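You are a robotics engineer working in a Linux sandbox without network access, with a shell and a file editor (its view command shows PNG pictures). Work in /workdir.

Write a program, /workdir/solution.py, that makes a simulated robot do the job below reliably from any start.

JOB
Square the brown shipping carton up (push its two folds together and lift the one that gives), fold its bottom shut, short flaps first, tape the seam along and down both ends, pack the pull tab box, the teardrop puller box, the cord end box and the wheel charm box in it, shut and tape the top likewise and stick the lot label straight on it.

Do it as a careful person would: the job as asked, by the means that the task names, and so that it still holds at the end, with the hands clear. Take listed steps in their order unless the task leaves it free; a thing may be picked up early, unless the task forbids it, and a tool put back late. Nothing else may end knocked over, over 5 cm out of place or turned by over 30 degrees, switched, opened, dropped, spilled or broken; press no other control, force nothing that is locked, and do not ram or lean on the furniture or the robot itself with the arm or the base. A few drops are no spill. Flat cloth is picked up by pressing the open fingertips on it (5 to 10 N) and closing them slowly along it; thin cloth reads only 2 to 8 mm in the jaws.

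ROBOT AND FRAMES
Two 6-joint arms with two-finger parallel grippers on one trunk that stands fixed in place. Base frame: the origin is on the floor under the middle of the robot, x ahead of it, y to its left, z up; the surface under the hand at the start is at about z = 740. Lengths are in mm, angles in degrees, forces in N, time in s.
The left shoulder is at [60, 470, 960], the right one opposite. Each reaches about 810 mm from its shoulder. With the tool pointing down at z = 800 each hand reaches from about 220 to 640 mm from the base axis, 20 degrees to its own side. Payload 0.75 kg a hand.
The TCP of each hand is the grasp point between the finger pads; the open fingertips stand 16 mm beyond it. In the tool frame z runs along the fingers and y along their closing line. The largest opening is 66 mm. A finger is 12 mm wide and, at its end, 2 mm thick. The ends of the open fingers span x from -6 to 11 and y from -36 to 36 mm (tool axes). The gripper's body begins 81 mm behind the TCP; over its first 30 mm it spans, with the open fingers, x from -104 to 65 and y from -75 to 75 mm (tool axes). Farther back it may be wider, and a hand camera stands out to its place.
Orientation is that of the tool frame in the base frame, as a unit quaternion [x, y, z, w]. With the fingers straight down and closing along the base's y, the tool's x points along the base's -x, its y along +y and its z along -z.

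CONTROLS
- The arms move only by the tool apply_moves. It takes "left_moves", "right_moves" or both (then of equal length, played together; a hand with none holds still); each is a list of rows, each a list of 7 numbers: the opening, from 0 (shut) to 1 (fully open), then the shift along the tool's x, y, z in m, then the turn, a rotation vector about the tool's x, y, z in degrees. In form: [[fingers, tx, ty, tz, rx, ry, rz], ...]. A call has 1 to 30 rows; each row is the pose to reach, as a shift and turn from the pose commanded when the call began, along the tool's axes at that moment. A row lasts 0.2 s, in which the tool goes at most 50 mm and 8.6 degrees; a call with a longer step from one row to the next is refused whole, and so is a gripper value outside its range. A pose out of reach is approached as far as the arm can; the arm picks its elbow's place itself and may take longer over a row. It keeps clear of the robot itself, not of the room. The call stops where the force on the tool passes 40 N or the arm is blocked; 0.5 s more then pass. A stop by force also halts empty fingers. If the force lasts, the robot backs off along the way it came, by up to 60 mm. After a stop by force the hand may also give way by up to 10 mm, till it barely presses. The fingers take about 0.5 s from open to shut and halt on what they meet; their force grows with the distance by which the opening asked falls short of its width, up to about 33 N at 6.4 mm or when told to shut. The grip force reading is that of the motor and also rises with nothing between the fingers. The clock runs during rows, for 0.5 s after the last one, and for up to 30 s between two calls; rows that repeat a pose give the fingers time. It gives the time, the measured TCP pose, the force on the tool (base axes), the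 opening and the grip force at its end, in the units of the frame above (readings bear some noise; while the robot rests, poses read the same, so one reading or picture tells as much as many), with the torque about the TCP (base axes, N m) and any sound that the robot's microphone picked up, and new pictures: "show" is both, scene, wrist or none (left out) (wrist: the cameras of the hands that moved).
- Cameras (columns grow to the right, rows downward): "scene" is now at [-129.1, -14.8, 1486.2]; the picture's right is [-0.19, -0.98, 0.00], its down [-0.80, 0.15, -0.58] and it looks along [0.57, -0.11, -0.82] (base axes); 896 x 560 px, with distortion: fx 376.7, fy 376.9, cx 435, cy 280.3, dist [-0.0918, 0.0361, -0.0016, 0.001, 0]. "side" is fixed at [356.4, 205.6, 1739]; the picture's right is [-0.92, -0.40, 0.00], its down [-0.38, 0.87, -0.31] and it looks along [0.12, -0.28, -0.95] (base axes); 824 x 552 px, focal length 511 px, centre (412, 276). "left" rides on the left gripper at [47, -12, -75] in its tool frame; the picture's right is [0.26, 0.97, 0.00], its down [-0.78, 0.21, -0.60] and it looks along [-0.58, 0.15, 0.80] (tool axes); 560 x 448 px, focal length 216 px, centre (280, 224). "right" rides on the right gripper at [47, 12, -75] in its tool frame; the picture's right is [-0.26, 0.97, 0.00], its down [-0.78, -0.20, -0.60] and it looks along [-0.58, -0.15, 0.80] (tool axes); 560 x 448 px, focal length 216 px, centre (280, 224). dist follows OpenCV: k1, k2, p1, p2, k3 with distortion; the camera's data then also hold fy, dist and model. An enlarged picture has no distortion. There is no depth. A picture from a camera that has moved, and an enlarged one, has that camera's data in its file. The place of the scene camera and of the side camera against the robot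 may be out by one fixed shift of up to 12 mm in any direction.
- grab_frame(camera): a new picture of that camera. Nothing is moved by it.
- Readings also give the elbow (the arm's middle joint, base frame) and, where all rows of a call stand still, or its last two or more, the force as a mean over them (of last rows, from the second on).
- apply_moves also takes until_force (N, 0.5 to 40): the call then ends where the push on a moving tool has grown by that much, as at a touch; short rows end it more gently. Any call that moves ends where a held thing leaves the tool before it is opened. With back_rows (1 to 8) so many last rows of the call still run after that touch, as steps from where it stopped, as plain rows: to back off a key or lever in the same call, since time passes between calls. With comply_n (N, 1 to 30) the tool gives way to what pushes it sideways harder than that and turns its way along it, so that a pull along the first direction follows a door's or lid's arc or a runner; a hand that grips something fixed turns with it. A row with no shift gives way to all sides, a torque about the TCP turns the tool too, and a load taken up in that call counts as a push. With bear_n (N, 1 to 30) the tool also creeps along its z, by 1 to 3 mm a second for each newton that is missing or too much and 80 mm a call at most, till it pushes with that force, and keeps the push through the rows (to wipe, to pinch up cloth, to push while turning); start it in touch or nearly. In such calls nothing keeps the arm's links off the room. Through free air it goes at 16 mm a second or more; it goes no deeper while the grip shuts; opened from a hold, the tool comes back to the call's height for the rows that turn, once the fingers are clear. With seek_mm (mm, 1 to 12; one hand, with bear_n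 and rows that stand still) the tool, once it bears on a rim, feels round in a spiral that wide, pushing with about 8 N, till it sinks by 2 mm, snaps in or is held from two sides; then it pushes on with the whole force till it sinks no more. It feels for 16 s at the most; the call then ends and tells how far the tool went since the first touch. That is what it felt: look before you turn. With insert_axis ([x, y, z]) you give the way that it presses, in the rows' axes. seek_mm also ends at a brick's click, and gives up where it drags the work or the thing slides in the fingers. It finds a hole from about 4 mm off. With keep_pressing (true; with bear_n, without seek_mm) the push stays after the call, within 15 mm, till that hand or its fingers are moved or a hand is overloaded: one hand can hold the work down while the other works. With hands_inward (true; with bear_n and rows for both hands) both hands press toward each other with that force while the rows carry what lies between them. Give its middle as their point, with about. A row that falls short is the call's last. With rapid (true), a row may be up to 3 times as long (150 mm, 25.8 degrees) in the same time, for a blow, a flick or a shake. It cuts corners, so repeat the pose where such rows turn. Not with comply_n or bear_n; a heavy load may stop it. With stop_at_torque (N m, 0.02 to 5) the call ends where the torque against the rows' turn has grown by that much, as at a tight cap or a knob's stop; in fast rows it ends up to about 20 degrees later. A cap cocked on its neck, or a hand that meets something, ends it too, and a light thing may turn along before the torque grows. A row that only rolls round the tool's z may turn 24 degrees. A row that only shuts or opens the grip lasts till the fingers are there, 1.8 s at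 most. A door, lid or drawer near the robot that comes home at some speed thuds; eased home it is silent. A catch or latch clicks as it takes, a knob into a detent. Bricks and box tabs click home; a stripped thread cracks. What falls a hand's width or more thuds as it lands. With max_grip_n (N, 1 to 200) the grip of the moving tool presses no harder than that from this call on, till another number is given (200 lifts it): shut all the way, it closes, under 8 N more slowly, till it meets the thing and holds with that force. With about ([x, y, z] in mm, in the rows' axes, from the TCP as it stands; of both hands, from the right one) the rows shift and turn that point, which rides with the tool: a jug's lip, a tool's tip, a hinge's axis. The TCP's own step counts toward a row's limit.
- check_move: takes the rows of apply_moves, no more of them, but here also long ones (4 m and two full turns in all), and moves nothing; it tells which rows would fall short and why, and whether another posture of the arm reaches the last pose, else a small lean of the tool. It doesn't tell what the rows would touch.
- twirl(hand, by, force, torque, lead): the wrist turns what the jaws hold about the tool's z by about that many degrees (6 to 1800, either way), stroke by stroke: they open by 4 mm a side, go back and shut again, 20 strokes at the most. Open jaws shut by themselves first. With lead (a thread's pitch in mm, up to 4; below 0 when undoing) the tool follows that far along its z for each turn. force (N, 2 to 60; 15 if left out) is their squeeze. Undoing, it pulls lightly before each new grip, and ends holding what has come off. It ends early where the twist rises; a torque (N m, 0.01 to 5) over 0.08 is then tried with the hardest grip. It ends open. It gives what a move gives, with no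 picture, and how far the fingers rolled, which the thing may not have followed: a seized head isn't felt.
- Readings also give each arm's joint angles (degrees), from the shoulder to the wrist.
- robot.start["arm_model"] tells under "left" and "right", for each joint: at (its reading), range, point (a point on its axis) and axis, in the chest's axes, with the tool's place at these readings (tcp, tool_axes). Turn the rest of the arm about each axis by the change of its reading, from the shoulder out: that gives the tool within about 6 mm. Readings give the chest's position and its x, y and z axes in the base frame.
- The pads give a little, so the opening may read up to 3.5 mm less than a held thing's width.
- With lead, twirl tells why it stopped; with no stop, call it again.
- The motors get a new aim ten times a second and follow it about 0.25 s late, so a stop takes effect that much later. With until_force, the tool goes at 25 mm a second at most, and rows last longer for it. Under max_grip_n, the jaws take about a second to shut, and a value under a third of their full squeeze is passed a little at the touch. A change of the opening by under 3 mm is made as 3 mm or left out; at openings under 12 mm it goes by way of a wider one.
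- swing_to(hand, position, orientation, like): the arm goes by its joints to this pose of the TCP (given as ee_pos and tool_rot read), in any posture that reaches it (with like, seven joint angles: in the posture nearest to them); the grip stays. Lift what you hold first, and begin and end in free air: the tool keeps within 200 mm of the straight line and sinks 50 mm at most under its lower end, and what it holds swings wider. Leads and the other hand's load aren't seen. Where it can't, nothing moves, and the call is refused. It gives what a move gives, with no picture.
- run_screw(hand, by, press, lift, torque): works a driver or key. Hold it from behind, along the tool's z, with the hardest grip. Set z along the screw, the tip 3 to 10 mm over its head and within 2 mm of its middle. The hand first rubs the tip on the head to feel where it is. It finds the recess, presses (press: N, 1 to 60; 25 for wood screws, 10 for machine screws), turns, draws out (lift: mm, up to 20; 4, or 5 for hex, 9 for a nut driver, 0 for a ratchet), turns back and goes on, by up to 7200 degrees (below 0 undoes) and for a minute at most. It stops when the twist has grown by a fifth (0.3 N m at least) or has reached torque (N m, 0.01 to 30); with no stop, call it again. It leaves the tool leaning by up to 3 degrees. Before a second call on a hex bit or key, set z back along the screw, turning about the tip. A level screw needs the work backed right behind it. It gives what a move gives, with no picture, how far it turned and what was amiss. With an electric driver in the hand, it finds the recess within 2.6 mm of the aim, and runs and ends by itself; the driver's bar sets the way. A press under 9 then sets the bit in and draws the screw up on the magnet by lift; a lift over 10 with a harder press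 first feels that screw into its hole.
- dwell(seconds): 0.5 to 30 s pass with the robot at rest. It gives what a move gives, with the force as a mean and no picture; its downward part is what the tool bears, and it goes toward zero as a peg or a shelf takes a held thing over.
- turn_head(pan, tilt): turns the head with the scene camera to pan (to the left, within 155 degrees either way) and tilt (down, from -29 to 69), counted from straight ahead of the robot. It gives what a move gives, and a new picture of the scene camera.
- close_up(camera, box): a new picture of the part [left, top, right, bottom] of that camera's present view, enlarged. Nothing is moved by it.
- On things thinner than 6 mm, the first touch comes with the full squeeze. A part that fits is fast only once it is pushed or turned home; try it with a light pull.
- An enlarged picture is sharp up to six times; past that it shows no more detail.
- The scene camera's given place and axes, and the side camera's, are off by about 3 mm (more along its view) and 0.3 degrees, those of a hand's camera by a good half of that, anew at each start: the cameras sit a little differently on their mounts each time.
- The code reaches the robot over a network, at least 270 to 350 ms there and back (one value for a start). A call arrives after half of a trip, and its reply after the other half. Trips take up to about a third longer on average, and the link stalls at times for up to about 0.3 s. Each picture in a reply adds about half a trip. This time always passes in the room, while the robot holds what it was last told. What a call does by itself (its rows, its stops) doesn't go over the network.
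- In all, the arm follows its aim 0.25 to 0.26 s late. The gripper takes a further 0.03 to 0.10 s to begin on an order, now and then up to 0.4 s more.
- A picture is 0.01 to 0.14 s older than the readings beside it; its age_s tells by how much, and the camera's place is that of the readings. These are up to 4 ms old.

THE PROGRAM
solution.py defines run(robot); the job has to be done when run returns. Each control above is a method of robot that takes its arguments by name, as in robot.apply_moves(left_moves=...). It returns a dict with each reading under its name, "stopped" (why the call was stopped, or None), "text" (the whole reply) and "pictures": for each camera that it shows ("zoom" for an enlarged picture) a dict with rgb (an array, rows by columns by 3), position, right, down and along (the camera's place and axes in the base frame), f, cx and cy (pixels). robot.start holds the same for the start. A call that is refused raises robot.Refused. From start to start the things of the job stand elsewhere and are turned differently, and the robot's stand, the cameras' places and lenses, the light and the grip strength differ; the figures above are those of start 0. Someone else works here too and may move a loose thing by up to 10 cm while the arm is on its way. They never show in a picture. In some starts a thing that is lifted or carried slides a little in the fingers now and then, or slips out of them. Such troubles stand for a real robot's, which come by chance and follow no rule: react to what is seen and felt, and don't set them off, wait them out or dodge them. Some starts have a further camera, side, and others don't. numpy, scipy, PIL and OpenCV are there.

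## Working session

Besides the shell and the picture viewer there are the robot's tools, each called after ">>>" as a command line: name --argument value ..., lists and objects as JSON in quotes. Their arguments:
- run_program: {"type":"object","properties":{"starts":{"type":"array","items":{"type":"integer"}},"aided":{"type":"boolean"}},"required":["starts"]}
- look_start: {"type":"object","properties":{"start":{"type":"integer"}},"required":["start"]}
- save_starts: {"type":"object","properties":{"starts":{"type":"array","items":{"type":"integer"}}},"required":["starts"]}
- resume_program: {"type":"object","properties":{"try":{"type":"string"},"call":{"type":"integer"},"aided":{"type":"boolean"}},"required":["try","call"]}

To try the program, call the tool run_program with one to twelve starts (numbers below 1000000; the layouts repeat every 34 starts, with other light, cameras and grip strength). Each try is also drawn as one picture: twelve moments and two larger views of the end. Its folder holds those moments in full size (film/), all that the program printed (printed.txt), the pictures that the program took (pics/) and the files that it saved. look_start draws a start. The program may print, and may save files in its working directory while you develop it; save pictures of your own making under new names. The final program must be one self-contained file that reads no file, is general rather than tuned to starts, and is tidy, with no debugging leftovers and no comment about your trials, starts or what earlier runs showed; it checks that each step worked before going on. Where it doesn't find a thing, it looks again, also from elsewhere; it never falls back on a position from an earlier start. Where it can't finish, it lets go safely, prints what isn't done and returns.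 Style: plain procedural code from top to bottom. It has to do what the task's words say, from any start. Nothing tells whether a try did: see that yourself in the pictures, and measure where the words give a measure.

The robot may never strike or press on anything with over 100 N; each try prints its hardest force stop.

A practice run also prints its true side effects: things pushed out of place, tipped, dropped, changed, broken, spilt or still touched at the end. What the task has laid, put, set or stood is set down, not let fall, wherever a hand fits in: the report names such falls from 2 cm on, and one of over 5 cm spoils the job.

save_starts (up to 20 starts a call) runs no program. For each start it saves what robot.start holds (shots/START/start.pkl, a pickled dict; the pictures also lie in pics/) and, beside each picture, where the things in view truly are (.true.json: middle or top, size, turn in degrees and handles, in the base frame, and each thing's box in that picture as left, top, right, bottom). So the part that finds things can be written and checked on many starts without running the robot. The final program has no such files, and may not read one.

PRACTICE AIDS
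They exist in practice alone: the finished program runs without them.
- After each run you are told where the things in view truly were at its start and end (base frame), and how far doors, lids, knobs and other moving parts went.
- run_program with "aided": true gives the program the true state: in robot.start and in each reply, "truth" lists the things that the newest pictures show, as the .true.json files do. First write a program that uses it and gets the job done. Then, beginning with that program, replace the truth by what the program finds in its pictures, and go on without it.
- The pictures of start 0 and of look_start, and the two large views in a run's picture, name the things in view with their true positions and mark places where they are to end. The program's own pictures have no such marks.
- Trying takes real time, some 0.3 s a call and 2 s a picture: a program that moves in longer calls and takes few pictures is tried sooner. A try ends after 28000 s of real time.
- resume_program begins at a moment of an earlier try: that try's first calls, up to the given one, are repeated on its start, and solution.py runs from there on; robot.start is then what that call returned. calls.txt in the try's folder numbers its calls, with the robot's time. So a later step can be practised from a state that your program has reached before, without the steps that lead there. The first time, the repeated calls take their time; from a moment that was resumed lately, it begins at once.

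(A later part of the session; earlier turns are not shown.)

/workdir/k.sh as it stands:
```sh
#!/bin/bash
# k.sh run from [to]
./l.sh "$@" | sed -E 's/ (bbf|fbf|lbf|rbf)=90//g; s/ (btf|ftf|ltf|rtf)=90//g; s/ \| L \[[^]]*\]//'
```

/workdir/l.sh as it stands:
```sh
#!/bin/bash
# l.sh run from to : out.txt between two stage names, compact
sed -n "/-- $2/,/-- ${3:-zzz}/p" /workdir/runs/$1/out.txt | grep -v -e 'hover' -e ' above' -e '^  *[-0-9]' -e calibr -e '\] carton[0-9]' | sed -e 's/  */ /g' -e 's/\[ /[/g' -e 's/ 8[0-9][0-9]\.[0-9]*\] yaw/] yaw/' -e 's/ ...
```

```bash
cd /workdir; for s in 35 39 40 43; do echo "=== $s"; CUT=170 ./k.sh 086_start$s shortb | head -48; done
```

```text
=== 35
[450] -- shortb
located t=454 d [-2.2 0.7] yaw -3.6 tilt 1 lw=79 rw=79 R [0.4 -0.6 0.4] 
creased t=468 d [5. 0.8] yaw 0.1 rbf=14 R [2.4 0.5 0.4] 
located t=474 d [0.2 1.] yaw -0.4 rbf=14 R [-0.2 0.4 -0.5] 
pushed t=482 d [-2. -1.5] yaw 0.0 rbf=99 R [-2.9 -2. -7.3] 
located t=489 d [-0.5 1.1] yaw -0.5 rbf=53 R [0.3 0.4 0.3] 
[496] straddle [-2.7 -0.4 -2.5]
 >> stopped in row 3 (right hand): the held thing left the tool
straddled t=501 d [-1.3 -1.2] yaw 0.7 rbf=155 R [0.8 2.5 2. ] 
left pushed t=509 d [10.3 0.5] yaw -1.6 lbf=89 rbf=115 R [5.7 1.4 1.7] 
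shorts t=512 d [10. 0.5] yaw -1.7 lbf=89 rbf=89 R [-0.3 0.3 0.2] 
located t=518 d [-0.5 2.3] yaw -1.6 lbf=89 rbf=89 R [0.4 0.1 0.7] 
near 48 t=527 d [-1.4 6.8] yaw -0.7 btf=3 fbf=46 lbf=89 rbf=89 R [-2.1 0.6 2.4] 
near t=538 d [3.8 5.] yaw 0.0 fbf=53 lbf=88 rbf=89 R [-1.5 0.3 -0.4] 
located t=546 d [0. 2.9] yaw -1.6 fbf=53 lbf=88 rbf=89 R [0. -0.1 -0.4] 
far t=556 d [-2.6 6.1] yaw -2.9 bbf=70 fbf=46 lbf=88 rbf=89 R [-1.2 0.5 1.9] 
both t=559 d [-5.4 27.1] yaw -15.0 bbf=71 fbf=69 lbf=89 rbf=89 R [-5.3 2.5 1.8] 
out t=563 d [-4.9 24.9] yaw -17.1 bbf=39 fbf=70 lbf=89 rbf=89 R [0.3 0.1 0.6] 
shut t=566 d [-0.3 19.5] yaw -15.6 bbf=39 ftf=3 R [-0. 0.3 1.8] 
located t=566 d [0.3 -1.3] yaw -0.5 bbf=39 ftf=3 R [0.1 0.3 1.8] 
[566] gapes 45.4 73.6
Trying again, as the flaps do not lie flat.
located t=582 d [0.2 1.3] yaw -0.4 bbf=38 fbf=51 lbf=88 rbf=89 R [-0.8 -0.9 -1.3] 
near 48 t=589 d [6.6 -1.1] yaw -1.5 bbf=38 fbf=51 lbf=87 rbf=89 R [0.6 0.5 3.9] 
near t=600 d [6.8 -3.2] yaw -0.6 bbf=38 fbf=57 lbf=87 rbf=89 R [-0.8 1.3 0.1] 
located t=607 d [0.5 2.4] yaw -0.1 bbf=38 fbf=58 lbf=87 rbf=89 R [-0.3 -0.1 -0.3] 
far t=617 d [0.1 5.3] yaw -0.5 bbf=70 fbf=56 lbf=88 rbf=89 R [-1.2 0.8 1.1] 
both t=620 d [-0.1 9.3] yaw -2.7 bbf=71 fbf=61 lbf=88 rbf=89 R [-2.1 1.4 0.6] 
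out t=625 d [-0. 9.1] yaw -2.8 bbf=70 fbf=61 lbf=88 rbf=89 R [1.1 -1.2 0.7] 
shut t=628 d [0.1 8.1] yaw -2.8 R [1.1 -1.1 1.9] 
located t=628 d [-0.9 2.5] yaw -0.4 R [1. -1.1 1.9] 
[628] gapes 87.2 100.0
[634] -- gunb
[654] gun true roller [-181.9 -32.3 15.2] rot [0.5 3.6 -0.2] seen [-179. -32.2 5. ]
[660] gun16 [-1.6 0.7 0.3 -0.8 4.1 0.4] share 0.62
[660] gun true roller [-181.7 -34.8 16.3] rot [0.6 3.3 -0.2] seen [-179.6 -32.5 18.8]
located t=660 d [-0.7 2.3] yaw -0.4 R [2.3 1.3 0.3] roller [-212. 107.2 910.3] a 131
[670] gun18 [-1.9 0.8 0.4 -0.6 4. 0.2] share 0.61
[670] gun true roller [-179.3 -33.1 17.9] rot [0.6 2.9 -0.2] seen [-180. -32.1 18.5]
gun t=679 d [-0.7 2.3] yaw -0.4 R [-1.9 1.6 -0. ] roller [-137.9 -4. 857.5] a 92
wall-46 t=684 d [-0.7 2.] yaw -0.4 R [8.9 -1.8 0.4] roller [-126.2 -3.7 861.2] a 87
[684] F 4.1 w 22.7 pry 0.0
 >> heard: rip
wall-46 t=688 d [-0.7 2.] yaw -0.4 R [11.1 -0.6 2.8] roller [-125.2 2.2 861.8] a 87
[688] F 3.8 w 23.7 pry -4.2
wall-46 t=692 d [-0.7 2.] yaw -0.4 R [6.7 -0.9 1. ] roller [-127.6 0.3 859.7] a 86
[692] F 4.5 w 25.0 pry -9.2
wall-46 t=695 d [-0.7 2.] yaw -0.4 R [4.6 -1.1 0.5] roller [-124.2 1.9 859.7] a 88
=== 39
[472] -- shortb
located t=476 d [-0.9 4.5] yaw -0.8 R [0.3 0.7 0.8] 
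creased t=490 d [-1.1 6.8] yaw -1.0 rbf=14 R [0.3 0.3 -0.2] 
located t=496 d [-3.7 3.8] yaw 0.2 rbf=14 R [-0.4 -0.7 -0.2] 
pushed t=505 d [-2.2 3.3] yaw 0.8 rbf=98 R [-2.5 -4.1 -6.2] 
located t=512 d [-3.2 3.6] yaw 0.1 rbf=52 R [-0.2 -0.6 1.3] 
[519] straddle [-1.4 -0.7 -3.5]
straddled t=520 d [-5.4 1.3] yaw 0.7 rbf=151 R [2.2 0.8 2. ] 
left pushed t=527 d [5.1 -0.] yaw -0.1 lbf=84 rbf=112 R [6.6 1.2 2.8] 
shorts t=530 d [5. -0.6] yaw -0.1 lbf=87 rbf=83 R [0.8 -0.1 0.9] 
located t=536 d [-3.1 2.9] yaw -1.6 tilt 1 rbf=83 R [0.3 -0.5 0.8] 
near 48 t=546 d [-3.5 7.6] yaw 0.1 btf=2 fbf=44 lbf=91 rbf=84 R [1. 0.3 2.7] 
near t=557 d [-1.7 12.] yaw -0.5 fbf=42 lbf=87 rbf=85 R [-1.1 -0.9 0.7] 
located t=564 d [-3.8 3.6] yaw -0.8 fbf=42 lbf=87 rbf=85 R [-0.4 0.1 -0.3] 
far t=575 d [-4.7 5.6] yaw -1.8 bbf=69 fbf=38 lbf=88 rbf=89 R [-0.6 0.1 1.5] 
both t=578 d [-8.9 27.1 862. ] yaw -13.7 bbf=70 fbf=67 lbf=89 rbf=89 R [-5.9 2.2 1.2] 
out t=583 d [-8.1 24.9] yaw -16.3 bbf=39 fbf=69 lbf=89 rbf=88 R [-0.1 -0.2 0.4] 
shut t=586 d [-5.7 21.1] yaw -15.7 bbf=39 ftf=2 R [-0.2 -0.2 1.8] 
located t=586 d [-2.3 2.7] yaw -0.6 bbf=39 ftf=2 R [-0.2 -0.2 1.8] 
[586] gapes 57.1 83.6
Trying again, as the flaps do not lie flat.
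located t=601 d [-2.8 5.6] yaw -0.5 bbf=39 fbf=51 lbf=88 rbf=87 R [-0.7 -0.1 -0.6] 
near 48 t=610 d [-1.6 4.6] yaw -1.0 bbf=38 fbf=49 lbf=87 rbf=87 R [0.4 0.4 1.7] 
near t=621 d [-1.9 3.7] yaw -0.5 bbf=38 fbf=52 lbf=87 rbf=87 R [-1.3 0.4 1. ] 
located t=628 d [-2.2 5.8] yaw 0.0 bbf=38 fbf=52 lbf=87 rbf=87 R [-0.7 0.2 0.3] 
far t=638 d [-1. 9.2] yaw -0.1 bbf=70 fbf=50 lbf=88 rbf=88 R [-0.6 0.9 1.2] 
both t=641 d [-1.5 14.2] yaw -2.7 bbf=71 fbf=58 lbf=88 rbf=88 R [-1.4 1.4 0.5] 
out t=645 d [-1.4 14.] yaw -2.8 bbf=71 fbf=58 lbf=88 rbf=88 R [-0. 0.1 -0.2] 
shut t=648 d [0.1 13.3] yaw -2.7 tilt 1 R [0.2 0.1 1.1] 
located t=648 d [-2.2 4.4] yaw -0.7 tilt 1 R [0.2 0.1 1.1] 
[648] gapes 76.7 100.0
[654] -- gunb
[670] gun true roller [-182. -35. 21.5] rot [0.3 4.3 -0.2] seen [-179. -32.2 5. ]
[676] gun16 [-2.5 -0.2 -1.1 -0.6 8.3 -0.2] share 0.64
[676] gun true roller [-175. -35.3 37.3] rot [-0.2 8.3 0.2] seen [-179. -31.4 30.4]
located t=676 d [-2.2 4.2] yaw -0.6 bbf=89 R [1.9 1.1 0.1] roller [-213. 102.1 911.6] a 129
[688] gun18 [-3.1 -0.1 -0.8 -0.5 8.2 -0.3] share 0.61
[688] gun true roller [-177.9 -27.6 37. ] rot [-0.5 7.8 -0.2] seen [-179.7 -31.3 30.2]
gun t=697 d [-2.2 4.2] yaw -0.6 bbf=89 R [-0.4 -0.1 -0.3] roller [-139.9 4.9 858.5] a 92
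 >> heard: rip
wall-46 t=702 d [-3. 2.6] yaw -0.8 ftf=2 R [7.9 -2.4 0.1] roller [-126.1 3.6 864.2] a 88
[702] F 4.3 w 22.3 pry 0.0
wall-46 t=706 d [-3. 2.6] yaw -0.8 ftf=2 R [10.8 -3. 1.2] roller [-126.9 -2.2 863.8] a 88
[706] F 3.8 w 23.5 pry -3.7
wall-46 t=709 d [-3. 2.6] yaw -0.8 ftf=2 R [7.2 -3.9 -0.4] roller [-125.1 -1.3 862.2] a 88
[709] F 4.4 w 24.6 pry -8.7
wall-46 t=713 d [-3. 2.6] yaw -0.8 ftf=2 R [5.8 -2.7 -1. ] roller [-124.7 -0.6 861.7] a 89
[713] F 4.6 w 25.4 pry -11.9
=== 40
[417] -- shortb
located t=421 d [2.7 1.8] yaw -0.4 R [-0.3 0.4 1.2] 
creased t=435 d [1.9 2.5] yaw -1.0 rbf=15 R [0. 1.2 -0.5] 
located t=441 d [-1.4 1.2] yaw -0.4 rbf=15 R [-0.4 -0.1 0.6] 
pushed t=449 d [-0.1 0.7] yaw 0.2 rbf=100 R [-3. -4.6 -6.3] 
located t=456 d [-1.5 0.5] yaw -0.1 rbf=53 R [0.5 1.3 1.3] 
[462] straddle [-1.7 -0.8 -3. ]
 >> stopped in row 3 (right hand): the held thing left the tool
straddled t=467 d [-0.9 -2.6] yaw 1.2 rbf=156 R [2.9 0.9 1.7] 
left pushed t=474 d [9.3 -3.4] yaw 0.1 lbf=87 rbf=116 R [4.7 0.7 2.1] 
shorts t=477 d [9.3 -3.4] yaw -0.0 lbf=89 rbf=92 R [-1.2 1.4 2.1] 
located t=483 d [-2. 1.4] yaw -1.1 lbf=89 rbf=92 R [-0.1 -0.4 0.2] 
near 48 t=492 d [-2.3 5.] yaw -0.4 btf=2 fbf=46 rbf=92 R [-2.7 0.6 2.1] 
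near t=504 d [-0.8 17.9] yaw 1.1 fbf=38 lbf=83 rbf=92 R [-1. 0.9 0.6] 
located t=511 d [-1.4 1.9] yaw 0.1 fbf=38 lbf=83 rbf=92 R [-1.1 0.5 -0. ] 
far t=522 d [2.3 6.8] yaw -0.9 bbf=71 fbf=31 lbf=88 rbf=92 R [-3.8 2. 2.5] 
both t=525 d [0.2 24.9] yaw -10.6 bbf=71 fbf=70 lbf=89 rbf=92 R [-6.4 3.5 2.4] 
out t=529 d [0.2 22.7] yaw -13.6 bbf=39 fbf=72 lbf=89 rbf=92 R [-0.7 1. -0.2] 
shut t=532 d [3.4 17.7] yaw -13.3 tilt 1 bbf=39 ftf=3 rbf=92 R [-0.7 1.2 1.1] 
located t=532 d [0.8 -2.3] yaw -1.5 tilt 1 bbf=39 ftf=3 rbf=92 R [-0.5 1.3 1.1] 
[532] gapes 50.4 45.7
Trying again, as the flaps do not lie flat.
located t=547 d [-1.3 2.2] yaw -0.9 bbf=39 fbf=51 lbf=88 rbf=92 R [0. -0.5 0.1] 
near 48 t=556 d [-0.1 1.2] yaw -1.1 bbf=39 fbf=49 lbf=87 rbf=92 R [1.7 -0.6 2. ] 
near t=566 d [-1.3 1.6] yaw -0.7 bbf=39 fbf=53 lbf=87 rbf=92 R [-1. 0.7 -1.4] 
located t=574 d [-0.6 3.2] yaw 0.0 bbf=39 fbf=53 lbf=87 rbf=92 R [-0.6 0.2 -0.7] 
far t=583 d [-0.8 5.8] yaw -0.4 bbf=71 fbf=52 lbf=88 rbf=92 R [-1.3 1.1 1.6] 
both t=586 d [-1. 10.3] yaw -2.6 bbf=71 fbf=58 lbf=88 rbf=92 R [-2.5 2.1 1.6] 
out t=590 d [-0.7 10.] yaw -2.6 bbf=70 fbf=59 lbf=88 rbf=92 R [0.4 0.6 -0.4] 
shut t=593 d [0.4 8.6] yaw -2.0 rbf=92 R [0.1 1.2 0.9] 
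located t=593 d [-2.2 1.9] yaw -0.3 rbf=92 R [0.2 1.2 0.9] 
[593] gapes 74.0 100.0
[599] -- gunb
[620] gun true roller [-182.1 -31.7 3.8] rot [0.5 -0.1 -0.5] seen [-179. -32.2 5. ]
[626] gun17 [-1.2 -0.7 -1.9 -0.6 0.5 0.1] share 0.74
[626] gun true roller [-178.6 -34.1 3. ] rot [1.6 -0.3 -0.3] seen [-180. -33.1 5.1]
located t=626 d [-2.4 1.7] yaw -0.4 rbf=92 R [1.5 1.2 0.8] roller [-211.6 72.2 915.5] a 133
[637] gun19 [-1.1 -0.2 -2.2 -1. 0.7 -0.2] share 0.63
[637] gun true roller [-178.3 -30.6 6.8] rot [0.5 0.6 -0.8] seen [-180.2 -31.7 5.5]
gun t=643 d [-2.3 1.8] yaw -0.4 rbf=92 R [0.2 -0.6 -0.4] roller [-136.1 1.4 856.9] a 91
 >> heard: rip
wall-46 t=648 d [-2.8 1.6] yaw -0.5 rbf=92 R [6.1 0.5 0.3] roller [-126.4 0.6 862.6] a 86
[648] F 4.6 w 22.3 pry 0.0
wall-46 t=651 d [-2.8 1.6] yaw -0.5 rbf=92 R [8.2 1.2 2.3] roller [-126.4 0.6 863.6] a 86
[651] F 4.3 w 23.0 pry -2.5
wall-46 t=655 d [-2.8 1.6] yaw -0.5 rbf=92 R [6.6 3.3 4.8] roller [-126.8 3.4 865.5] a 86
[655] F 4.5 w 23.9 pry -6.2
wall-46 t=658 d [-2.8 1.6] yaw -0.5 rbf=92 R [4.8 2.9 4.3] roller [-126.5 5.2 864.6] a 86
=== 43
[429] -- shortb
located t=434 d [0.4 -2.7] yaw -1.0 R [0.4 -0.6 2.1] 
creased t=447 d [0.6 -4.3] yaw 0.6 rbf=13 R [0.1 1. 1.5] 
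located t=454 d [-0. -2.5] yaw -0.4 rbf=13 R [-0.8 -0.1 -0.1] 
pushed t=462 d [1.1 -6.1] yaw 1.1 rbf=98 R [-3.1 -3.9 -7. ] 
located t=469 d [0.3 -3.7] yaw -0.8 rbf=52 R [-0.4 0.1 1. ] 
[476] straddle [-1.6 -0.1 -3.7]
 >> stopped in row 3 (right hand): the held thing left the tool
straddled t=481 d [-4.2 -5.6] yaw -0.6 rbf=151 R [0.1 1.1 3.4] 
left pushed t=488 d [10.3 -6.2] yaw -2.1 lbf=84 rbf=114 R [6. 0.2 2.1] 
shorts t=491 d [10.7 -6.3] yaw -2.3 lbf=87 rbf=92 R [0.6 -0.7 1.5] 
located t=497 d [0.2 -3.5] yaw -1.3 tilt 1 lbf=89 rbf=89 R [0.2 0.4 1.2] 
near 48 t=507 d [0.6 0.5 862. ] yaw -0.5 tilt 1 fbf=44 rbf=89 R [-2.5 0.4 2.2] 
near t=518 d [7. 3.7] yaw -1.3 fbf=45 lbf=87 rbf=89 R [-1.4 1.2 0.1] 
located t=525 d [-0.2 -2.6] yaw -0.8 fbf=45 lbf=87 rbf=89 R [-0.5 -0.4 0.3] 
far t=535 d [-2.9 -1.4] yaw -2.3 bbf=70 fbf=42 lbf=88 rbf=89 R [-2.1 0.6 0.5] 
both t=539 d [-4.9 25.2] yaw -17.8 tilt 1 bbf=71 fbf=65 lbf=89 rbf=89 R [-4.9 2.1 1. ] 
out t=543 d [-2.6 22.9] yaw -20.4 bbf=39 fbf=67 lbf=89 rbf=89 R [-0.6 0.9 0.8] 
shut t=546 d [1.8 14.8] yaw -19.1 bbf=39 ftf=7 R [-0.9 1.1 1.9] 
located t=546 d [-1.8 -11.9] yaw -0.6 bbf=39 ftf=7 R [-0.5 1.3 1.9] 
[546] gapes 49.3 94.3
Trying again, as the flaps do not lie flat.
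located t=561 d [-0.7 -3.1] yaw -0.3 bbf=39 fbf=51 lbf=88 rbf=89 R [-0.3 0.2 -0.5] 
near 48 t=570 d [1.9 -3.8] yaw -0.4 bbf=38 fbf=48 lbf=86 rbf=89 R [0.5 0.2 1.2] 
near t=581 d [1.4 -3.6] yaw -0.4 bbf=38 fbf=57 lbf=87 rbf=89 R [-1.4 2.4 1.6] 
located t=588 d [-0.8 -1.5] yaw 0.3 bbf=38 fbf=57 lbf=87 rbf=89 R [-1.1 0.8 0.1] 
far t=598 d [-0.1 0.4] yaw 0.1 bbf=70 fbf=56 lbf=89 rbf=89 R [-1.6 1.3 1.1] 
both t=601 d [-0.3 5.1] yaw -2.3 bbf=70 fbf=61 lbf=89 rbf=89 R [-2.2 2.2 0.9] 
out t=605 d [-0.4 5.] yaw -2.2 bbf=70 fbf=61 lbf=88 rbf=89 R [-0.6 0.3 1.2] 
shut t=608 d [0.4 3.4] yaw -1.7 R [-0. -0.5 2.4] 
located t=608 d [-1.6 -1.5] yaw -0.3 R [-0.1 -0.5 2.4] 
[608] gapes 75.9 100.0
[614] -- gunb
[635] gun true roller [-178. -33. 15.1] rot [0.6 3.7 -0.1] seen [-179. -32.2 5. ]
[641] gun16 [-3.6 -0.8 -2.5 -0.6 4.3 -0.4] share 0.76
[641] gun true roller [-177.4 -30.1 15.4] rot [0.9 4.3 0.1] seen [-181.9 -31.7 16.4]
located t=641 d [-1.3 -2.] yaw -0.3 R [2.3 0.5 1.9] roller [-208.8 113. 910.9] a 132
[652] gun18 [-4.1 -0.6 -2.6 -0.8 4.4 -0.5] share 0.66
[652] gun true roller [-182. -27.5 14.9] rot [0.1 4.5 -0. ] seen [-182.5 -30.9 16.6]
gun t=661 d [-1.3 -2.3] yaw -0.4 R [-0.5 0.1 0.1] roller [-143.8 -0.3 856.5] a 92
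wall-46 t=666 d [-1.4 -2.4] yaw -0.4 R [10.1 -2.8 1.8] roller [-124.7 -4.4 864.3] a 90
[666] F 4.0 w 22.2 pry 0.0
 >> heard: rip
wall-46 t=670 d [-1.4 -2.4] yaw -0.4 R [12.4 -2.2 3.5] roller [-126.7 0. 864.2] a 88
[670] F 3.6 w 23.8 pry -4.9
wall-46 t=673 d [-1.4 -2.4] yaw -0.4 R [9.7 -1.9 2.8] roller [-127.7 2.4 863.2] a 88
[673] F 4.0 w 24.9 pry -9.9
wall-46 t=677 d [-1.4 -2.4] yaw -0.4 R [5.9 -0.3 2. ] roller [-125.7 -3.4 862.3] a 90
```

```bash
cd /workdir; grep -n "def fold_long\|def shut_flaps\|def hold_shut" dev_bak_1400/steps.py; sed -n '/def hold_shut/,/# ----.*taping/p' dev_bak_1400/steps.py; sed -n '/def fold_long_flaps/,/^# ---/p' dev_bak_1400/steps.py | head -60
```

```text
114:def hold_shut():
128:def fold_long_flaps():
def hold_shut():
    """Presses both long flaps flat under the left fingertips."""
    s, c, top = carton['s'], carton['c'], carton['top']
    if np.linalg.norm(aim('left') - on(75, 0, top + 15)) > 30:
        arm['left']['contact'] = TIP
        go('left', to(vec(*aim('left')[:2], max(aim('left')[2], top + 85))))
        go('left', via('left', on(75, 0, top + 85), leaning(-s, 28, c), 1) + [to(on(75, 0, top + 28), push=-4 * UP)], step=20)
    x, y, z = aim('left')
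    go('left', [to((x, y, min(z, top + 16)), g=.7 if z > top + 16 else None, push=-8 * UP),
                to((x, y, top + 4), g=.5, push=-15 * UP), to()], step=5)
    check('shut')
    require(abs(point('left')[2] - top - 2) < 11, 'the flaps do not lie flat')


def fold_long_flaps():
    """Creases both long flaps and leaves the left hand holding them shut."""
    s, c, hinge = carton['s'], carton['c'], carton['top'] - 2
    arm['right']['contact'] = PAD

    def pinch(side, angle, back=0):
        Q, R = rot(-side * s * angle), leaning(s, 58, side * c)
        return on(-94, side * 75.5, hinge) + Q @ (63 * UP - back * R[:, 2]), Q @ R

    near, far = partial(pinch, -1), partial(pinch, 1)
    go('right', via('right', on(-150, -76, hinge + 125), near(0)[1], .65))
    go('right', [to(*near(a)) for a in [*range(pinch_flap(near) + 8, 48, 8), 48]], turn=4)
    check('near 48')
    require(np.linalg.norm(lag('right')) < 18, 'the near long flap did not fold')
    go('left', [to(on(100, 20, hinge + 28), push=SLACK), to(on(165, 0, hinge + 85), leaning(-s, 28, c), 1)])
    go('right', [to(*near(a)) for a in (56, 64, 72, 78, 78, 65, 52, 44)] + [to(g=.3), to(), to(*near(42, 55))], turn=4.5)
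    check('near')
    go('right', [to(aim('right') - 15 * s + 40 * UP)])
    go('right', via('right', on(-145, 60, hinge + 110), far(0)[1], .65))
    go('right', [to(*far(a)) for a in [*range(pinch_flap(far) + 8, 72, 8), 72]], turn=4)
    check('far')
    require(np.linalg.norm(lag('right')) < 18, 'the far long flap did not fold')
    go('left', [to(on(85, -20, hinge + 85)), to(on(75, -20, hinge + 65)), to(on(75, -12, hinge + 45)),
                to(on(75, 0, hinge + 30), push=-4 * UP)], step=12)
    go('right', [to(*far(60), .35), to(), to(aim('right') - 45 * s + 8 * UP), to(aim('right') - 100 * s + 50 * UP)], step=15)
    check('out')
    hold_shut()


# ---------------------------------------------------------------- taping
def fold_long_flaps():
    """Creases both long flaps and leaves the left hand holding them shut."""
    s, c, hinge = carton['s'], carton['c'], carton['top'] - 2
    arm['right']['contact'] = PAD

    def pinch(side, angle, back=0):
        Q, R = rot(-side * s * angle), leaning(s, 58, side * c)
        return on(-94, side * 75.5, hinge) + Q @ (63 * UP - back * R[:, 2]), Q @ R

    near, far = partial(pinch, -1), partial(pinch, 1)
    go('right', via('right', on(-150, -76, hinge + 125), near(0)[1], .65))
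    go('right', [to(*near(a)) for a in [*range(pinch_flap(near) + 8, 48, 8), 48]], turn=4)
    check('near 48')
    require(np.linalg.norm(lag('right')) < 18, 'the near long flap did not fold')
    go('left', [to(on(100, 20, hinge + 28), push=SLACK), to(on(165, 0, hinge + 85), leaning(-s, 28, c), 1)])
    go('right', [to(*near(a)) for a in (56, 64, 72, 78, 78, 65, 52, 44)] + [to(g=.3), to(), to(*near(42, 55))], turn=4.5)
    check('near')
    go('right', [to(aim('right') - 15 * s + 40 * UP)])
    go('right', via('right', on(-145, 60, hinge + 110), far(0)[1], .65))
    go('right', [to(*far(a)) for a in [*range(pinch_flap(far) + 8, 72, 8), 72]], turn=4)
    check('far')
    require(np.linalg.norm(lag('right')) < 18, 'the far long flap did not fold')
    go('left', [to(on(85, -20, hinge + 85)), to(on(75, -20, hinge + 65)), to(on(75, -12, hinge + 45)),
                to(on(75, 0, hinge + 30), push=-4 * UP)], step=12)
    go('right', [to(*far(60), .35), to(), to(aim('right') - 45 * s + 8 * UP), to(aim('right') - 100 * s + 50 * UP)], step=15)
    check('out')
    hold_shut()


# ---------------------------------------------------------------- taping
```

```bash
cd /workdir; for s in 29 18 6 27 9; do echo "=== $s"; CUT=150 ./k.sh 075_start$s shortb gunb | grep -A9 shorts | head -12;  CUT=150 ./k.sh 075_start$s shortt gunt | grep -A9 shorts | head -12; done; for s in 44 52; do echo == $s; cat runs/080_start$s/out.txt | tail -8 | cut -c1-200; done
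```

```text
=== 29
shorts t=467 d [6.1 -5.6] yaw -1.7 rbf=87 R [1.5 0.6 -1.4] 
[469] -- longb
near 48 t=481 d [5.5 1.5] yaw -0.3 btf=3 fbf=45 rbf=87 R [-2.3 0.2 1.7] 
near t=488 d [9.8 1.5] yaw 1.6 fbf=34 lbf=84 rbf=87 R [-3.5 -1. -0.7] 
far t=505 d [11.6 -1.6] yaw -0.9 bbf=71 fbf=26 lbf=88 rbf=89 R [-2.5 1.1 1.5] 
out t=512 d [11.8 -1.9] yaw -1.2 bbf=66 fbf=62 lbf=89 rbf=89 R [-1.8 -0.6 -0.1] 
shut t=515 d [14.1 0.9] yaw -1.6 tilt 1 R [-1.8 -0.4 2.1] 
[517] -- gunb
shorts t=1009 d [0.7 -1.6] yaw 0.4 ltf=92 rtf=84 R [1. -1.4 1.9] 
[1011] -- longt
near 48 t=1022 d [1.5 0.2] yaw 0.8 btf=45 ltf=92 rtf=87 R [1.4 0.6 3.2] 
near t=1030 d [1.1 -0.4] yaw 0.6 btf=34 ltf=85 rtf=86 R [-3. 0.2 0.5] 
far t=1046 d [1.8 0.9] yaw 1.2 btf=33 ftf=70 ltf=88 rtf=88 R [-4.9 1.7 2.2] 
out t=1053 d [1.8 0.9] yaw 1.2 btf=61 ftf=64 ltf=88 rtf=88 R [-0.1 0.9 -0.8] 
shut t=1056 d [1.7 1.4] yaw 1.0 R [-0.1 1.2 0.1] 
[1058] -- gunt
=== 18
=== 6
shorts t=510 d [8.3 -0.8] yaw -1.6 lbf=89 rbf=87 R [-0.5 -0.9 0.3] 
[512] -- longb
near 48 t=524 d [7.3 4.7] yaw -0.2 btf=3 fbf=45 rbf=87 R [-2.8 1.5 2.7] 
near t=532 d [11.4 0.4] yaw 1.4 fbf=34 lbf=88 rbf=84 R [-2.4 0.3 1. ] 
far t=549 d [13.2 0.2] yaw 0.4 bbf=70 fbf=31 lbf=88 rbf=89 R [-1.7 0.8 1.1] 
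out t=557 d [13.2 -0.] yaw 0.0 bbf=63 fbf=62 lbf=88 rbf=88 R [-1.4 1.1 0.2] 
shut t=561 d [14.9 1.] yaw 0.1 R [-1.8 1.4 1.5] 
[563] -- gunb
=== 27
=== 9
== 44
[809]    F 4.0 w 25.1 pry -9.8
[811]    F 4.7 w 26.6 pry -14.5
[812]    F 5.1 w 27.0 pry -16.7
[814]    F 5.4 w 27.4 pry -18.7
[816]    F 4.9 w 27.7 pry -18.7
[818]    F 4.8 w 28.1 pry -18.7
[819]    F 4.7 w 28.1 pry -18.7
TROUBLE Trouble('the tape did not stick on an end wall') ['run:2017', 'job:2006', 'attempt:1496', 'tape_up:1308', 'tape_seam:1274', 'tape_wall:1254', 'require:347']
== 52
[680]    F 4.3 w 24.8 pry -9.6
[682]    F 5.0 w 25.4 pry -13.2
[684]    F 5.1 w 26.0 pry -15.2
[685]    F 5.4 w 26.7 pry -17.2
[687]    F 4.8 w 27.0 pry -17.2
[689]    F 4.7 w 27.3 pry -17.2
[691]    F 4.6 w 27.3 pry -17.2
TROUBLE Trouble('the tape did not stick on an end wall') ['run:2017', 'job:2006', 'attempt:1496', 'tape_up:1308', 'tape_seam:1274', 'tape_wall:1254', 'require:347']
```

```bash
cd /workdir; for s in 35 52 54; do echo "=== $s"; CUT=140 ./k.sh 086_start$s gunb | grep -v -e ' F [0-9]' -e 'gun true' -e 'heard: rip' -e '^wall' | head -34; done; for s in 52 54; do CUT=150 ./k.sh 086_start$s shortb gunb | grep -e '^near' -e '^both' -e '^far' -e Trying -e '^shut'; done
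```

```text
=== 35
[634] -- gunb
[660] gun16 [-1.6 0.7 0.3 -0.8 4.1 0.4] share 0.62
located t=660 d [-0.7 2.3] yaw -0.4 R [2.3 1.3 0.3] roller [-212. 107.2 910.3] a 131
[670] gun18 [-1.9 0.8 0.4 -0.6 4. 0.2] share 0.61
gun t=679 d [-0.7 2.3] yaw -0.4 R [-1.9 1.6 -0. ] roller [-137.9 -4. 857.5] a 92
over t=723 d [-0.6 2.6] yaw -0.3 R [-0.4 3.2 3.2] roller [-97.3 -0.7 922.2] a 91
edge t=727 d [-0.6 2.4] yaw -0.3 R [8.5 1.7 6.2] roller [-77.4 0.1 920.3] a 94
 !! limit left [445.6 7.7 952. ] [36.5 62.3 18.9 45.7 97.5 -82.5]
half t=741 d [-0.6 6.9] yaw -0.7 btf=4 ftf=-2 R [10.1 -1. 5.5] roller [18.5 2.4 920.6] a 95
s60 t=746 d [3. 17.6] yaw -0.4 tilt 2 btf=12 R [-8.9 1. 1.5] roller [32.9 -4.9 921.2] a 58
 !! limit right [380.3 103.4 1079.9] [78. 56.9 29.7 -85.7 77.5 -134.4]
s92 t=752 d [16.5 35.4] yaw 0.6 tilt 8 btf=17 ltf=3 R [-40.5 9.3 11.2] roller [22.5 -19.1 9
 !! limit right [379. 130.6 1071.8] [78.7 70. 2. -83.3 78.7 -151.8]
s112 t=756 d [2.7 20.7] yaw 1.5 tilt 1 btf=14 R [-44.7 -23.2 -11.8] roller [42.8 -37.1 920.
 !! limit right [377.8 154.1 1069.3] [79.2 63.1 17. -85.1 77.5 -144.7]
s132 t=759 d [2.7 20.8] yaw 1.5 tilt 1 btf=14 R [-65.5 -16.5 -6.9] roller [47.5 -34.7 920. 
 !! limit right [376.8 173. 1064.4] [79.5 70. 2. -83.6 77.7 -152.5]
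beyond t=763 d [2.7 21.1] yaw 1.6 tilt 1 btf=14 R [-96.4 -16.1 20.6] roller [27.9 -39.8 920
 !! limit left [454.5 -0.6 925.2] [35.9 63.4 18.9 48.6 102.1 -95.4]
 !! limit right [376.4 181.7 1027.6] [79.7 63.5 17. -86.6 77.4 -148.9]
[769] F -14.2 w 21.8 pry 0.0
 !! limit right [376.4 182.6 1024.4] [79.8 70. 2. -85.2 77.9 -158.5]
 >> heard: snap
[772] F -12.6 w 21.8 pry 5.0
 !! limit right [376.4 182.5 1024.4] [79.8 63.5 17. -87. 77.5 -155.7]
[776] F -13.6 w 21.8 pry 10.0
 !! limit right [376.4 182.4 1024.4] [79.8 70. 2. -85.5 78. -168.3]
[780] F -12.8 w 21.8 pry 15.0
 !! limit right [376.4 182.3 1024.4] [79.8 63.5 17. -87.3 77.7 -165.5]
[784] F -13.5 w 21.8 pry 20.0
 !! limit right [376.4 182.2 1024.4] [79.8 70. 2. -85.8 78.1 -175. ]
[788] F -11.4 w 21.8 pry 25.0
 !! limit right [376.4 182.2 1024.5] [79.8 63.5 17. -87.5 77.8 -168.3]
 >> right hand out of reach, approached as far as the arm can: row 4 (row 4: joint 6 at its end (1 is at the shoulder); short by 7.0 mm and 
=== 52
[587] -- gunb
[610] gun16 [-1.4 -0.6 -2.7 -1.1 4.9 -0.2] share 0.68
located t=610 d [-2. 4.5] yaw -0.2 R [2.4 0.5 0.3] roller [-203.2 100.7 911.7] a 130
[620] gun18 [-2.6 -0.5 -2.2 -0.8 4.8 -0.3] share 0.54
gun t=627 d [-2. 4.5] yaw -0.2 R [0.7 0.4 -0.5] roller [-139.4 -1.3 857.9] a 91
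over t=668 d [-2. 4.5] yaw -0.2 R [-0.6 4.1 3.5] roller [-97.6 2.4 925.8] a 91
edge t=671 d [-2. 4.1] yaw -0.3 R [7. -0.6 3.3] roller [-81.9 9.2 920.3] a 94
 !! limit left [448.1 -2.4 952.4] [37.8 59.4 23.4 42.7 92.4 -78.6]
half t=685 d [-1.8 5.2] yaw -0.3 R [6.4 -2.1 3.2] roller [8.5 -7.3 920.7] a 93
s60 t=690 d [4.2 16.4] yaw -0.4 tilt 3 btf=9 R [-10.3 1.8 1.9] roller [30.6 -3.1 923.5] a 59
 !! limit right [392. 110.6 1074.1] [77.2 62.9 18.9 -84.2 78.2 -143.3]
s92 t=697 d [23.2 32.1] yaw -1.9 tilt 10 btf=17 ltf=2 R [-42.1 20.1 13.7] roller [15.2 -5.6 
 !! limit right [391.7 119. 1072.9] [77.4 70. 3.9 -82.8 79. -151.4]
s112 t=700 d [22.9 30.5] yaw -2.3 tilt 9 btf=17 ltf=2 R [-67.3 19.1 14.1] roller [11. -4.8 9
 !! limit right [390.8 142.5 1070.5] [77.9 62.8 18.9 -84.5 77.6 -144.3]
s132 t=704 d [23.7 30.8] yaw -2.4 tilt 9 btf=17 ltf=2 R [-92.4 20.5 16.4] roller [6. -3.1 9
 !! limit right [390.1 161.4 1065.6] [78.3 70. 3.9 -83. 78.1 -152.2]
beyond t=708 d [24.5 30.3] yaw -2.9 tilt 9 btf=17 ltf=2 R [-121. 18. 40.9] roller [-21.1 0.
 !! limit left [462.7 -12.8 925.2] [36.3 70. 8.4 48.9 105. -91.9]
 >> heard: snap, rip
 !! limit right [389.8 170.4 1028.8] [78.5 63.2 18.9 -86. 77.5 -148.5]
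[714] F -15.7 w 22.9 pry 0.0
 !! limit right [389.8 171.2 1025.6] [78.5 70. 3.9 -84.6 78.2 -158.1]
[717] F -13.3 w 22.0 pry 5.0
 !! limit right [389.8 171.3 1025.6] [78.5 63.3 18.9 -86.4 77.8 -155.3]
[721] F -13.5 w 21.7 pry 10.0
 !! limit right [389.8 171.3 1025.6] [78.5 70. 3.9 -85. 78.4 -167.9]
[725] F -13.2 w 21.7 pry 15.0
 !! limit right [389.8 171.3 1025.6] [78.5 63.3 18.9 -86.8 78. -165. ]
[729] F -13.6 w 21.7 pry 20.0
 !! limit right [389.8 171.4 1025.7] [78.6 70. 3.9 -85.4 78.6 -175. ]
 >> heard: snap
[733] F -12.3 w 21.7 pry 25.0
 !! limit right [389.8 171.4 1025.7] [78.6 63.3 18.9 -87. 78.1 -168.1]
=== 54
[580] -- gunb
[606] gun16 [-1.2 -1.2 -0.9 0.1 5.9 -0.3] share 0.69
located t=606 d [-1.6 -5.3] yaw -0.7 R [1.4 0.1 0.7] roller [-206.7 118. 911.9] a 130
[616] gun18 [-1.8 -1. -0.8 0.1 6.3 -0.3] share 0.62
gun t=625 d [-1.5 -5.4 862. ] yaw -0.5 R [-0.6 0. 0. ] roller [-140.1 3.4 857.5] a 92
 >> heard: snap
[660] F -0.0 w 21.6 pry -20.5
over t=696 d [-1.7 -5.7] yaw -0.4 ftf=2 R [-1. 3.9 3.9] roller [-95.2 3.7 925.3] a 92
edge t=699 d [-2.2 -6.8] yaw -0.4 ftf=2 R [6.7 0.9 5. ] roller [-79. 6.4 920.3] a 94
 !! limit left [441.2 -4. 952. ] [37.7 68.4 6.8 46.3 100.9 -77.6]
half t=712 d [-2. -5.3] yaw -0.2 R [9.2 -1.7 4.8] roller [16.9 3.2 920.6] a 95
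s60 t=716 d [3.6 5.6] yaw -0.3 tilt 3 btf=8 R [-11.8 1.6 3.5] roller [29.5 -2.9 923.7] a 5
 !! limit right [376.9 109.6 1074.1] [78.6 63. 18.2 -84.1 81.1 -143.7]
s92 t=723 d [1.7 -0.5] yaw -0.8 tilt 1 btf=5 R [-20.2 -8.4 -8.2] roller [52. -32.1 920.4] a 
 !! limit right [376.5 118. 1072.9] [78.8 70. 3.2 -83.1 81.8 -151.7]
s112 t=726 d [1.7 -0.2] yaw -0.8 btf=5 R [-37.7 -18. -17.3] roller [45. -36.3 921. ] a 35
 !! limit right [375.5 141.5 1070.4] [79.3 62.9 18.2 -84.4 80.6 -144.6]
s132 t=730 d [1.7 0.1] yaw -0.7 btf=5 R [-57.4 -13.4 -8.5] roller [54.1 -35. 920.2] a 40
 !! limit right [374.6 160.4 1065.5] [79.7 70. 3.2 -83.3 81. -152.4]
beyond t=733 d [1.8 0.2] yaw -0.7 btf=5 R [-88.8 -13.6 12.3] roller [31.4 -35.3 919.2] a 2
 !! limit left [450. -12.4 925.2] [37. 70. 6.8 49.6 105.4 -90.2]
 !! limit right [374.2 169.3 1028.9] [79.9 63.3 18.2 -86. 80.5 -148.7]
[738] F -12.7 w 21.6 pry 0.0
 !! limit right [374.2 170.2 1025.7] [79.9 70. 3.2 -85. 81.1 -158.2]
 >> heard: snap
[742] F -11.5 w 21.6 pry 5.0
 !! limit right [374.2 170.2 1025.8] [79.9 63.4 18.2 -86.5 80.7 -155.4]
[746] F -12.4 w 21.6 pry 10.0
 !! limit right [374.2 170.3 1025.9] [79.9 70. 3.2 -85.6 81.3 -167.9]
[749] F -11.5 w 21.6 pry 15.0
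 !! limit right [374.2 170.4 1026. ] [79.9 63.4 18.2 -87.1 80.9 -165.2]
[752] F -12.2 w 21.6 pry 20.0
 !! limit right [374.2 170.4 1026.1] [79.9 70. 3.2 -86.2 81.4 -175. ]
[756] F -10.9 w 21.6 pry 25.0
near 48 t=481 d [-1.8 7.6] yaw -0.1 btf=2 fbf=43 lbf=91 rbf=84 R [1. -0.2 3.3] 
near t=493 d [-0.2 3.6] yaw 0.8 fbf=54 lbf=88 rbf=86 R [-1.9 -0.4 -0.2] 
far t=510 d [-1.6 7.3] yaw -1.7 bbf=70 fbf=48 lbf=88 rbf=89 R [-0.8 0.9 1.2] 
both t=513 d [-5.1 27.] yaw -12.4 bbf=71 fbf=71 lbf=89 rbf=89 R [-5.4 2.9 1.1] 
shut t=520 d [-2. 19.4] yaw -13.9 bbf=39 ftf=2 R [-0.7 0.6 2.6] 
Trying again, as the flaps do not lie flat.
near 48 t=544 d [0. 1.6] yaw -1.7 bbf=39 fbf=49 lbf=87 rbf=87 R [1.5 -0.3 2.9] 
near t=555 d [-0.9 1.2] yaw -1.2 bbf=39 fbf=55 lbf=87 rbf=87 R [-1.9 1. 0.7] 
far t=571 d [-0.9 7.3] yaw -0.5 bbf=71 fbf=54 lbf=88 rbf=88 R [-1.2 0.8 0.8] 
both t=574 d [-1.2 11.8] yaw -2.8 bbf=71 fbf=60 lbf=88 rbf=88 R [-2.4 1.8 0.9] 
shut t=582 d [-0.8 10.8] yaw -3.1 R [1. 1. 1.4] 
near 48 t=478 d [-0.4 -2.3] yaw -0.5 btf=2 fbf=44 rbf=87 R [-2.4 1.1 3. ] 
near t=489 d [3.2 -6.3] yaw 0.1 fbf=55 lbf=88 rbf=86 R [-3. -0.9 0.3] 
far t=505 d [1.4 -3.3] yaw -1.5 bbf=70 btf=2 fbf=54 lbf=88 rbf=89 R [-0.2 0.4 1.6] 
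both t=508 d [-1.9 17.2] yaw -13.0 bbf=71 fbf=71 lbf=89 rbf=89 R [-5.5 2.1 1.2] 
shut t=515 d [0.6 10.5] yaw -14.9 bbf=38 ftf=2 R [-2. -0.3 1.7] 
Trying again, as the flaps do not lie flat.
near 48 t=538 d [-1. -7.5] yaw -2.0 bbf=38 fbf=49 lbf=87 rbf=87 R [0.9 -0.3 2.5] 
near t=548 d [-1.3 -7.6] yaw -1.7 bbf=38 fbf=55 lbf=87 rbf=88 R [-0.9 0.6 1.4] 
far t=564 d [-2.3 -2.6] yaw -0.3 bbf=70 fbf=55 lbf=88 rbf=88 R [-2.4 1.6 1. ] 
both t=568 d [-2.1 1.8] yaw -2.8 bbf=71 fbf=62 lbf=88 rbf=88 R [-3.1 2.3 0.7] 
shut t=575 d [-0.4 -1.6] yaw -2.4 tilt 1 R [0.1 -0.5 3.4] 
```

```bash
cd /workdir; cat dev/dry.py; cat dev/ed.py; grep -h "site" runs/086_*/out.txt | cut -c1-150
```

```text
"""dry.py [start]: plays solution.py on a kinematic stand-in; prints per-call joint margins where they are poor"""
import sys,pickle,builtins,traceback,numpy as np
G={'__name__':'sol'}; exec(compile(open('/workdir/solution.py').read(),'solution.py','exec'),G); globals().update({k:v for k,v in G.items() if k not in('print','__name__')})
VERB='-v' in sys.argv
sys.path.insert(0,'/workdir/dev'); from sweep import cloud; CL=cloud(.5)[::3]
class Dry:
    class Refused(Exception): pass
    def __init__(s,st):
        s.start=st; s.q={h:vec(st[h+'_joint angles'])[JOINTS] for h in HANDS}; s.t=0; s.g={h:1 for h in HANDS}; s.cmd={}
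        start_arms(s)
    def reply(s):
        r={'stopped':None,'text':'heard: rip','time':s.t,'chest position':s.start['chest position']}
        for h in HANDS:
            p,R=forward(h,s.q[h])[:2]
            r.update({h+'_ee_pos':p,h+'_tool_rot':Rotation.from_matrix(R).as_quat(),h+'_joint angles':np.insert(s.q[h],2,0),h+'_wrist_force':np.zeros(3),h+'_torque':np.zeros(3),h+'_gripper_width':max(66*s.g[h],51 if getattr(s,'grip',0)==14 and h=='left' else 21 if arm[h]['contact'] is G['MIDDLE'] else 3),h+'_gripper_force':0})
        return r
    def line(s): return ' '.join([f'{f.name}:{f.lineno}' for f in traceback.extract_stack() if f.filename=='solution.py' and f.lineno>OFFS and f.name not in('run','job','both')][-2:])
    def apply_moves(s,**k):
        s.grip=k.get('max_grip_n',getattr(s,'grip',0))
        for h in HANDS:
            if h+'_moves' not in k: continue
            p0,R0=s.cmd[h]; Q=[s.q[h]]; miss=0
            for r in k[h+'_moves']:
                s.cmd[h]=p0+R0@vec(r[1:4])*1000,R0@rot(r[4:]); s.g[h]=r[0]; q,m=inverse(h,*s.cmd[h],Q[-1]); Q.append(q); miss=max(miss,m)
            Q=vec(Q); s.q[h]=Q[-1]; lo,hi=arm[h]['range']; mar=np.minimum(Q-lo,hi-Q).min(0); jump=np.abs(np.diff(Q,axis=0)).max()
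            bad=[f'miss {miss:.0f}']*int(miss>1)+[f'elbow {Q[:,2].min():.0f}']*int(Q[:,2].min()<38)+[f'pitch {np.abs(Q[:,4]).min():.0f}']*int(np.abs(Q[:,4]).min()<13)+[f'j{mar.argmin()} margin {mar.min():.0f}']*int(mar.min()<5)+[f'jump {jump:.0f}']*int(jump>22)
            P=np.vstack([CL@(R0@rot(r[4:])).T+p0+R0@vec(r[1:4])*1000 for r in k[h+'_moves']]); P=P[P[:,2]<843]; bad+=[f'plate {P[:,0].min():.0f}'] if len(P) and P[:,0].min()<183 else []
            if arm[h]['holds']=='tape gun':
                zz=[-(R0@rot(r[4:]))[2,2] for r in k[h+'_moves'] if (p0+R0@vec(r[1:4])*1000)[2]>850]; bad+=[f'steep {max(zz):.2f}'] if zz and max(zz)>.52 else []
            if bad or VERB: print('L',s.line(),h[0],aim(h).round(),Q[-1].round(),*bad)
        s.t+=.2*len(r)+1; return s.reply()
    def swing_to(s,hand,position,orientation,like=None):
        s.cmd[hand]=vec(position),Rotation.from_quat(orientation).as_matrix(); s.q[hand],m=inverse(hand,*s.cmd[hand],vec(like)[JOINTS])
        if m>1 or VERB: print('L',s.line(),'swing',hand,s.q[hand].round(),round(m))
        return s.reply()
    def dwell(s,seconds): return s.reply()
OFFS=open('/workdir/solution.py').read().split('# ---- end of aids')[0].count('\n')+1+(2 if 'STATES' in G else 0)
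G['DRY']=True; G['print']=lambda *a:None
for n in ('snap','mark','others','angs','rep','note'): G[n]=lambda *a,**k:None
G['carton_pose']=lambda show=True:G['EXPECT']
def feel(ways,**k):
    for h in ways: G['move'](**{h:to(vec(*aim(h)[:2],744 if k.get('hold')==5 else 740))}); arm[h]['at']=arm[h]['p'].copy(); arm[h]['facing']=arm[h]['R']
    return True
G['feel']=feel; G['lag']=lambda h:np.zeros(3); G['require']=lambda *a:None
L=pickle.load(open('/workdir/dev/layouts.pkl','rb'))
if 'find' in G:
    G['find']=lambda name,hand=None:seen[name]
    G['glance']=lambda name,cam,near:near
    def sg(): gun['slip']=np.zeros(6); return 0
    G['see_gun_in_hand']=sg; G['look']=G['spot_rectangle']=G['keepview']=lambda *a:None
    G['see_carton']=lambda parts,spread,guess:vec(guess)
    G['in_carton']=lambda name:name in PACKED; PACKED=set(); sl=G['slide_box']
    def slide(name): was=seen[name]; sl(name); print('SLIDE',name,was.round(),seen[name].round())
    G['slide_box']=slide
    G['far_things']=lambda:vec([(seen["label"][0]+45,y) for y in np.arange(-450,-140,20)+seen["label"][1]])
    def fr(tag,goal=None):
        if tag=='dragged': seen['flat carton']=goal
    G['flat_report']=fr
st=pickle.load(open('/workdir/shots/29/start.pkl','rb'))
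for n in [int(a) for a in sys.argv[1:] if a.isdigit()] or [29]:
    print('== layout',n)
    if 'find' in G: carton.clear(); seen.clear(); seen.update({k:v.copy() for k,v in L[n].items() if k in THINGS}); G['table_edges']=lambda:L[n]['edges']
    try: G['run'](Dry(st))
    except Trouble as e: print('TROUBLE',e)
    if 'find' in G and VERB: print({k[:4]:v.round().tolist() for k,v in seen.items()})
"""ed.py helper: sub(file, old, new)"""
def sub(f,old,new,n=1):
    p=f'/workdir/dev/{f}.py'; s=open(p).read()
    assert s.count(old)>=1 and (n==0 or s.count(old)==n),(f,s.count(old),old[:60])
    open(p,'w').write(s.replace(old,new))
def redef(f,name,new):
    import re
    p=f'/workdir/dev/{f}.py'; s=open(p).read()
    m=re.search(r'^def '+name+r'\(.*?(?=^\S|\Z)',s[:],re.S|re.M); a=m.start()
    m2=re.search(r'^\S',s[s.index('\n',a):],re.M); b=len(s) if not m2 else s.index('\n',a)+m2.start()
    open(p,'w').write(s[:a]+(new.strip('\n')+'\n'+('\n\n' if b<len(s) else '') if new else '')+s[b:])
[65] site [ 465.  -130.   -22.5] [ 421.5 -117.1   25.3] 282 490
[68] site [ 465.  -155.   -13.5] [ 333.4 -188.8   37.6] 219 445
[68] site [ 430.  -240.   -29.2] [ 367.9 -238.8   -0.1] 219 343
[97] site [475.  -75.    2.2] [414.6 -76.3  18.3] 240 520
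[68] site [ 495. -160.   -9.] [ 520.2 -180.7    4.7] 285 442
[67] site [ 505.  -130.    -2.2] [ 505.4 -139.4    1. ] 336 490
[64] site [ 445.  -235.   -31.5] [ 422.9 -206.6    6.1] 234 394
[64] site [ 470.  -205.   -20.2] [ 453.7 -265.9   20.7] 243 391
```

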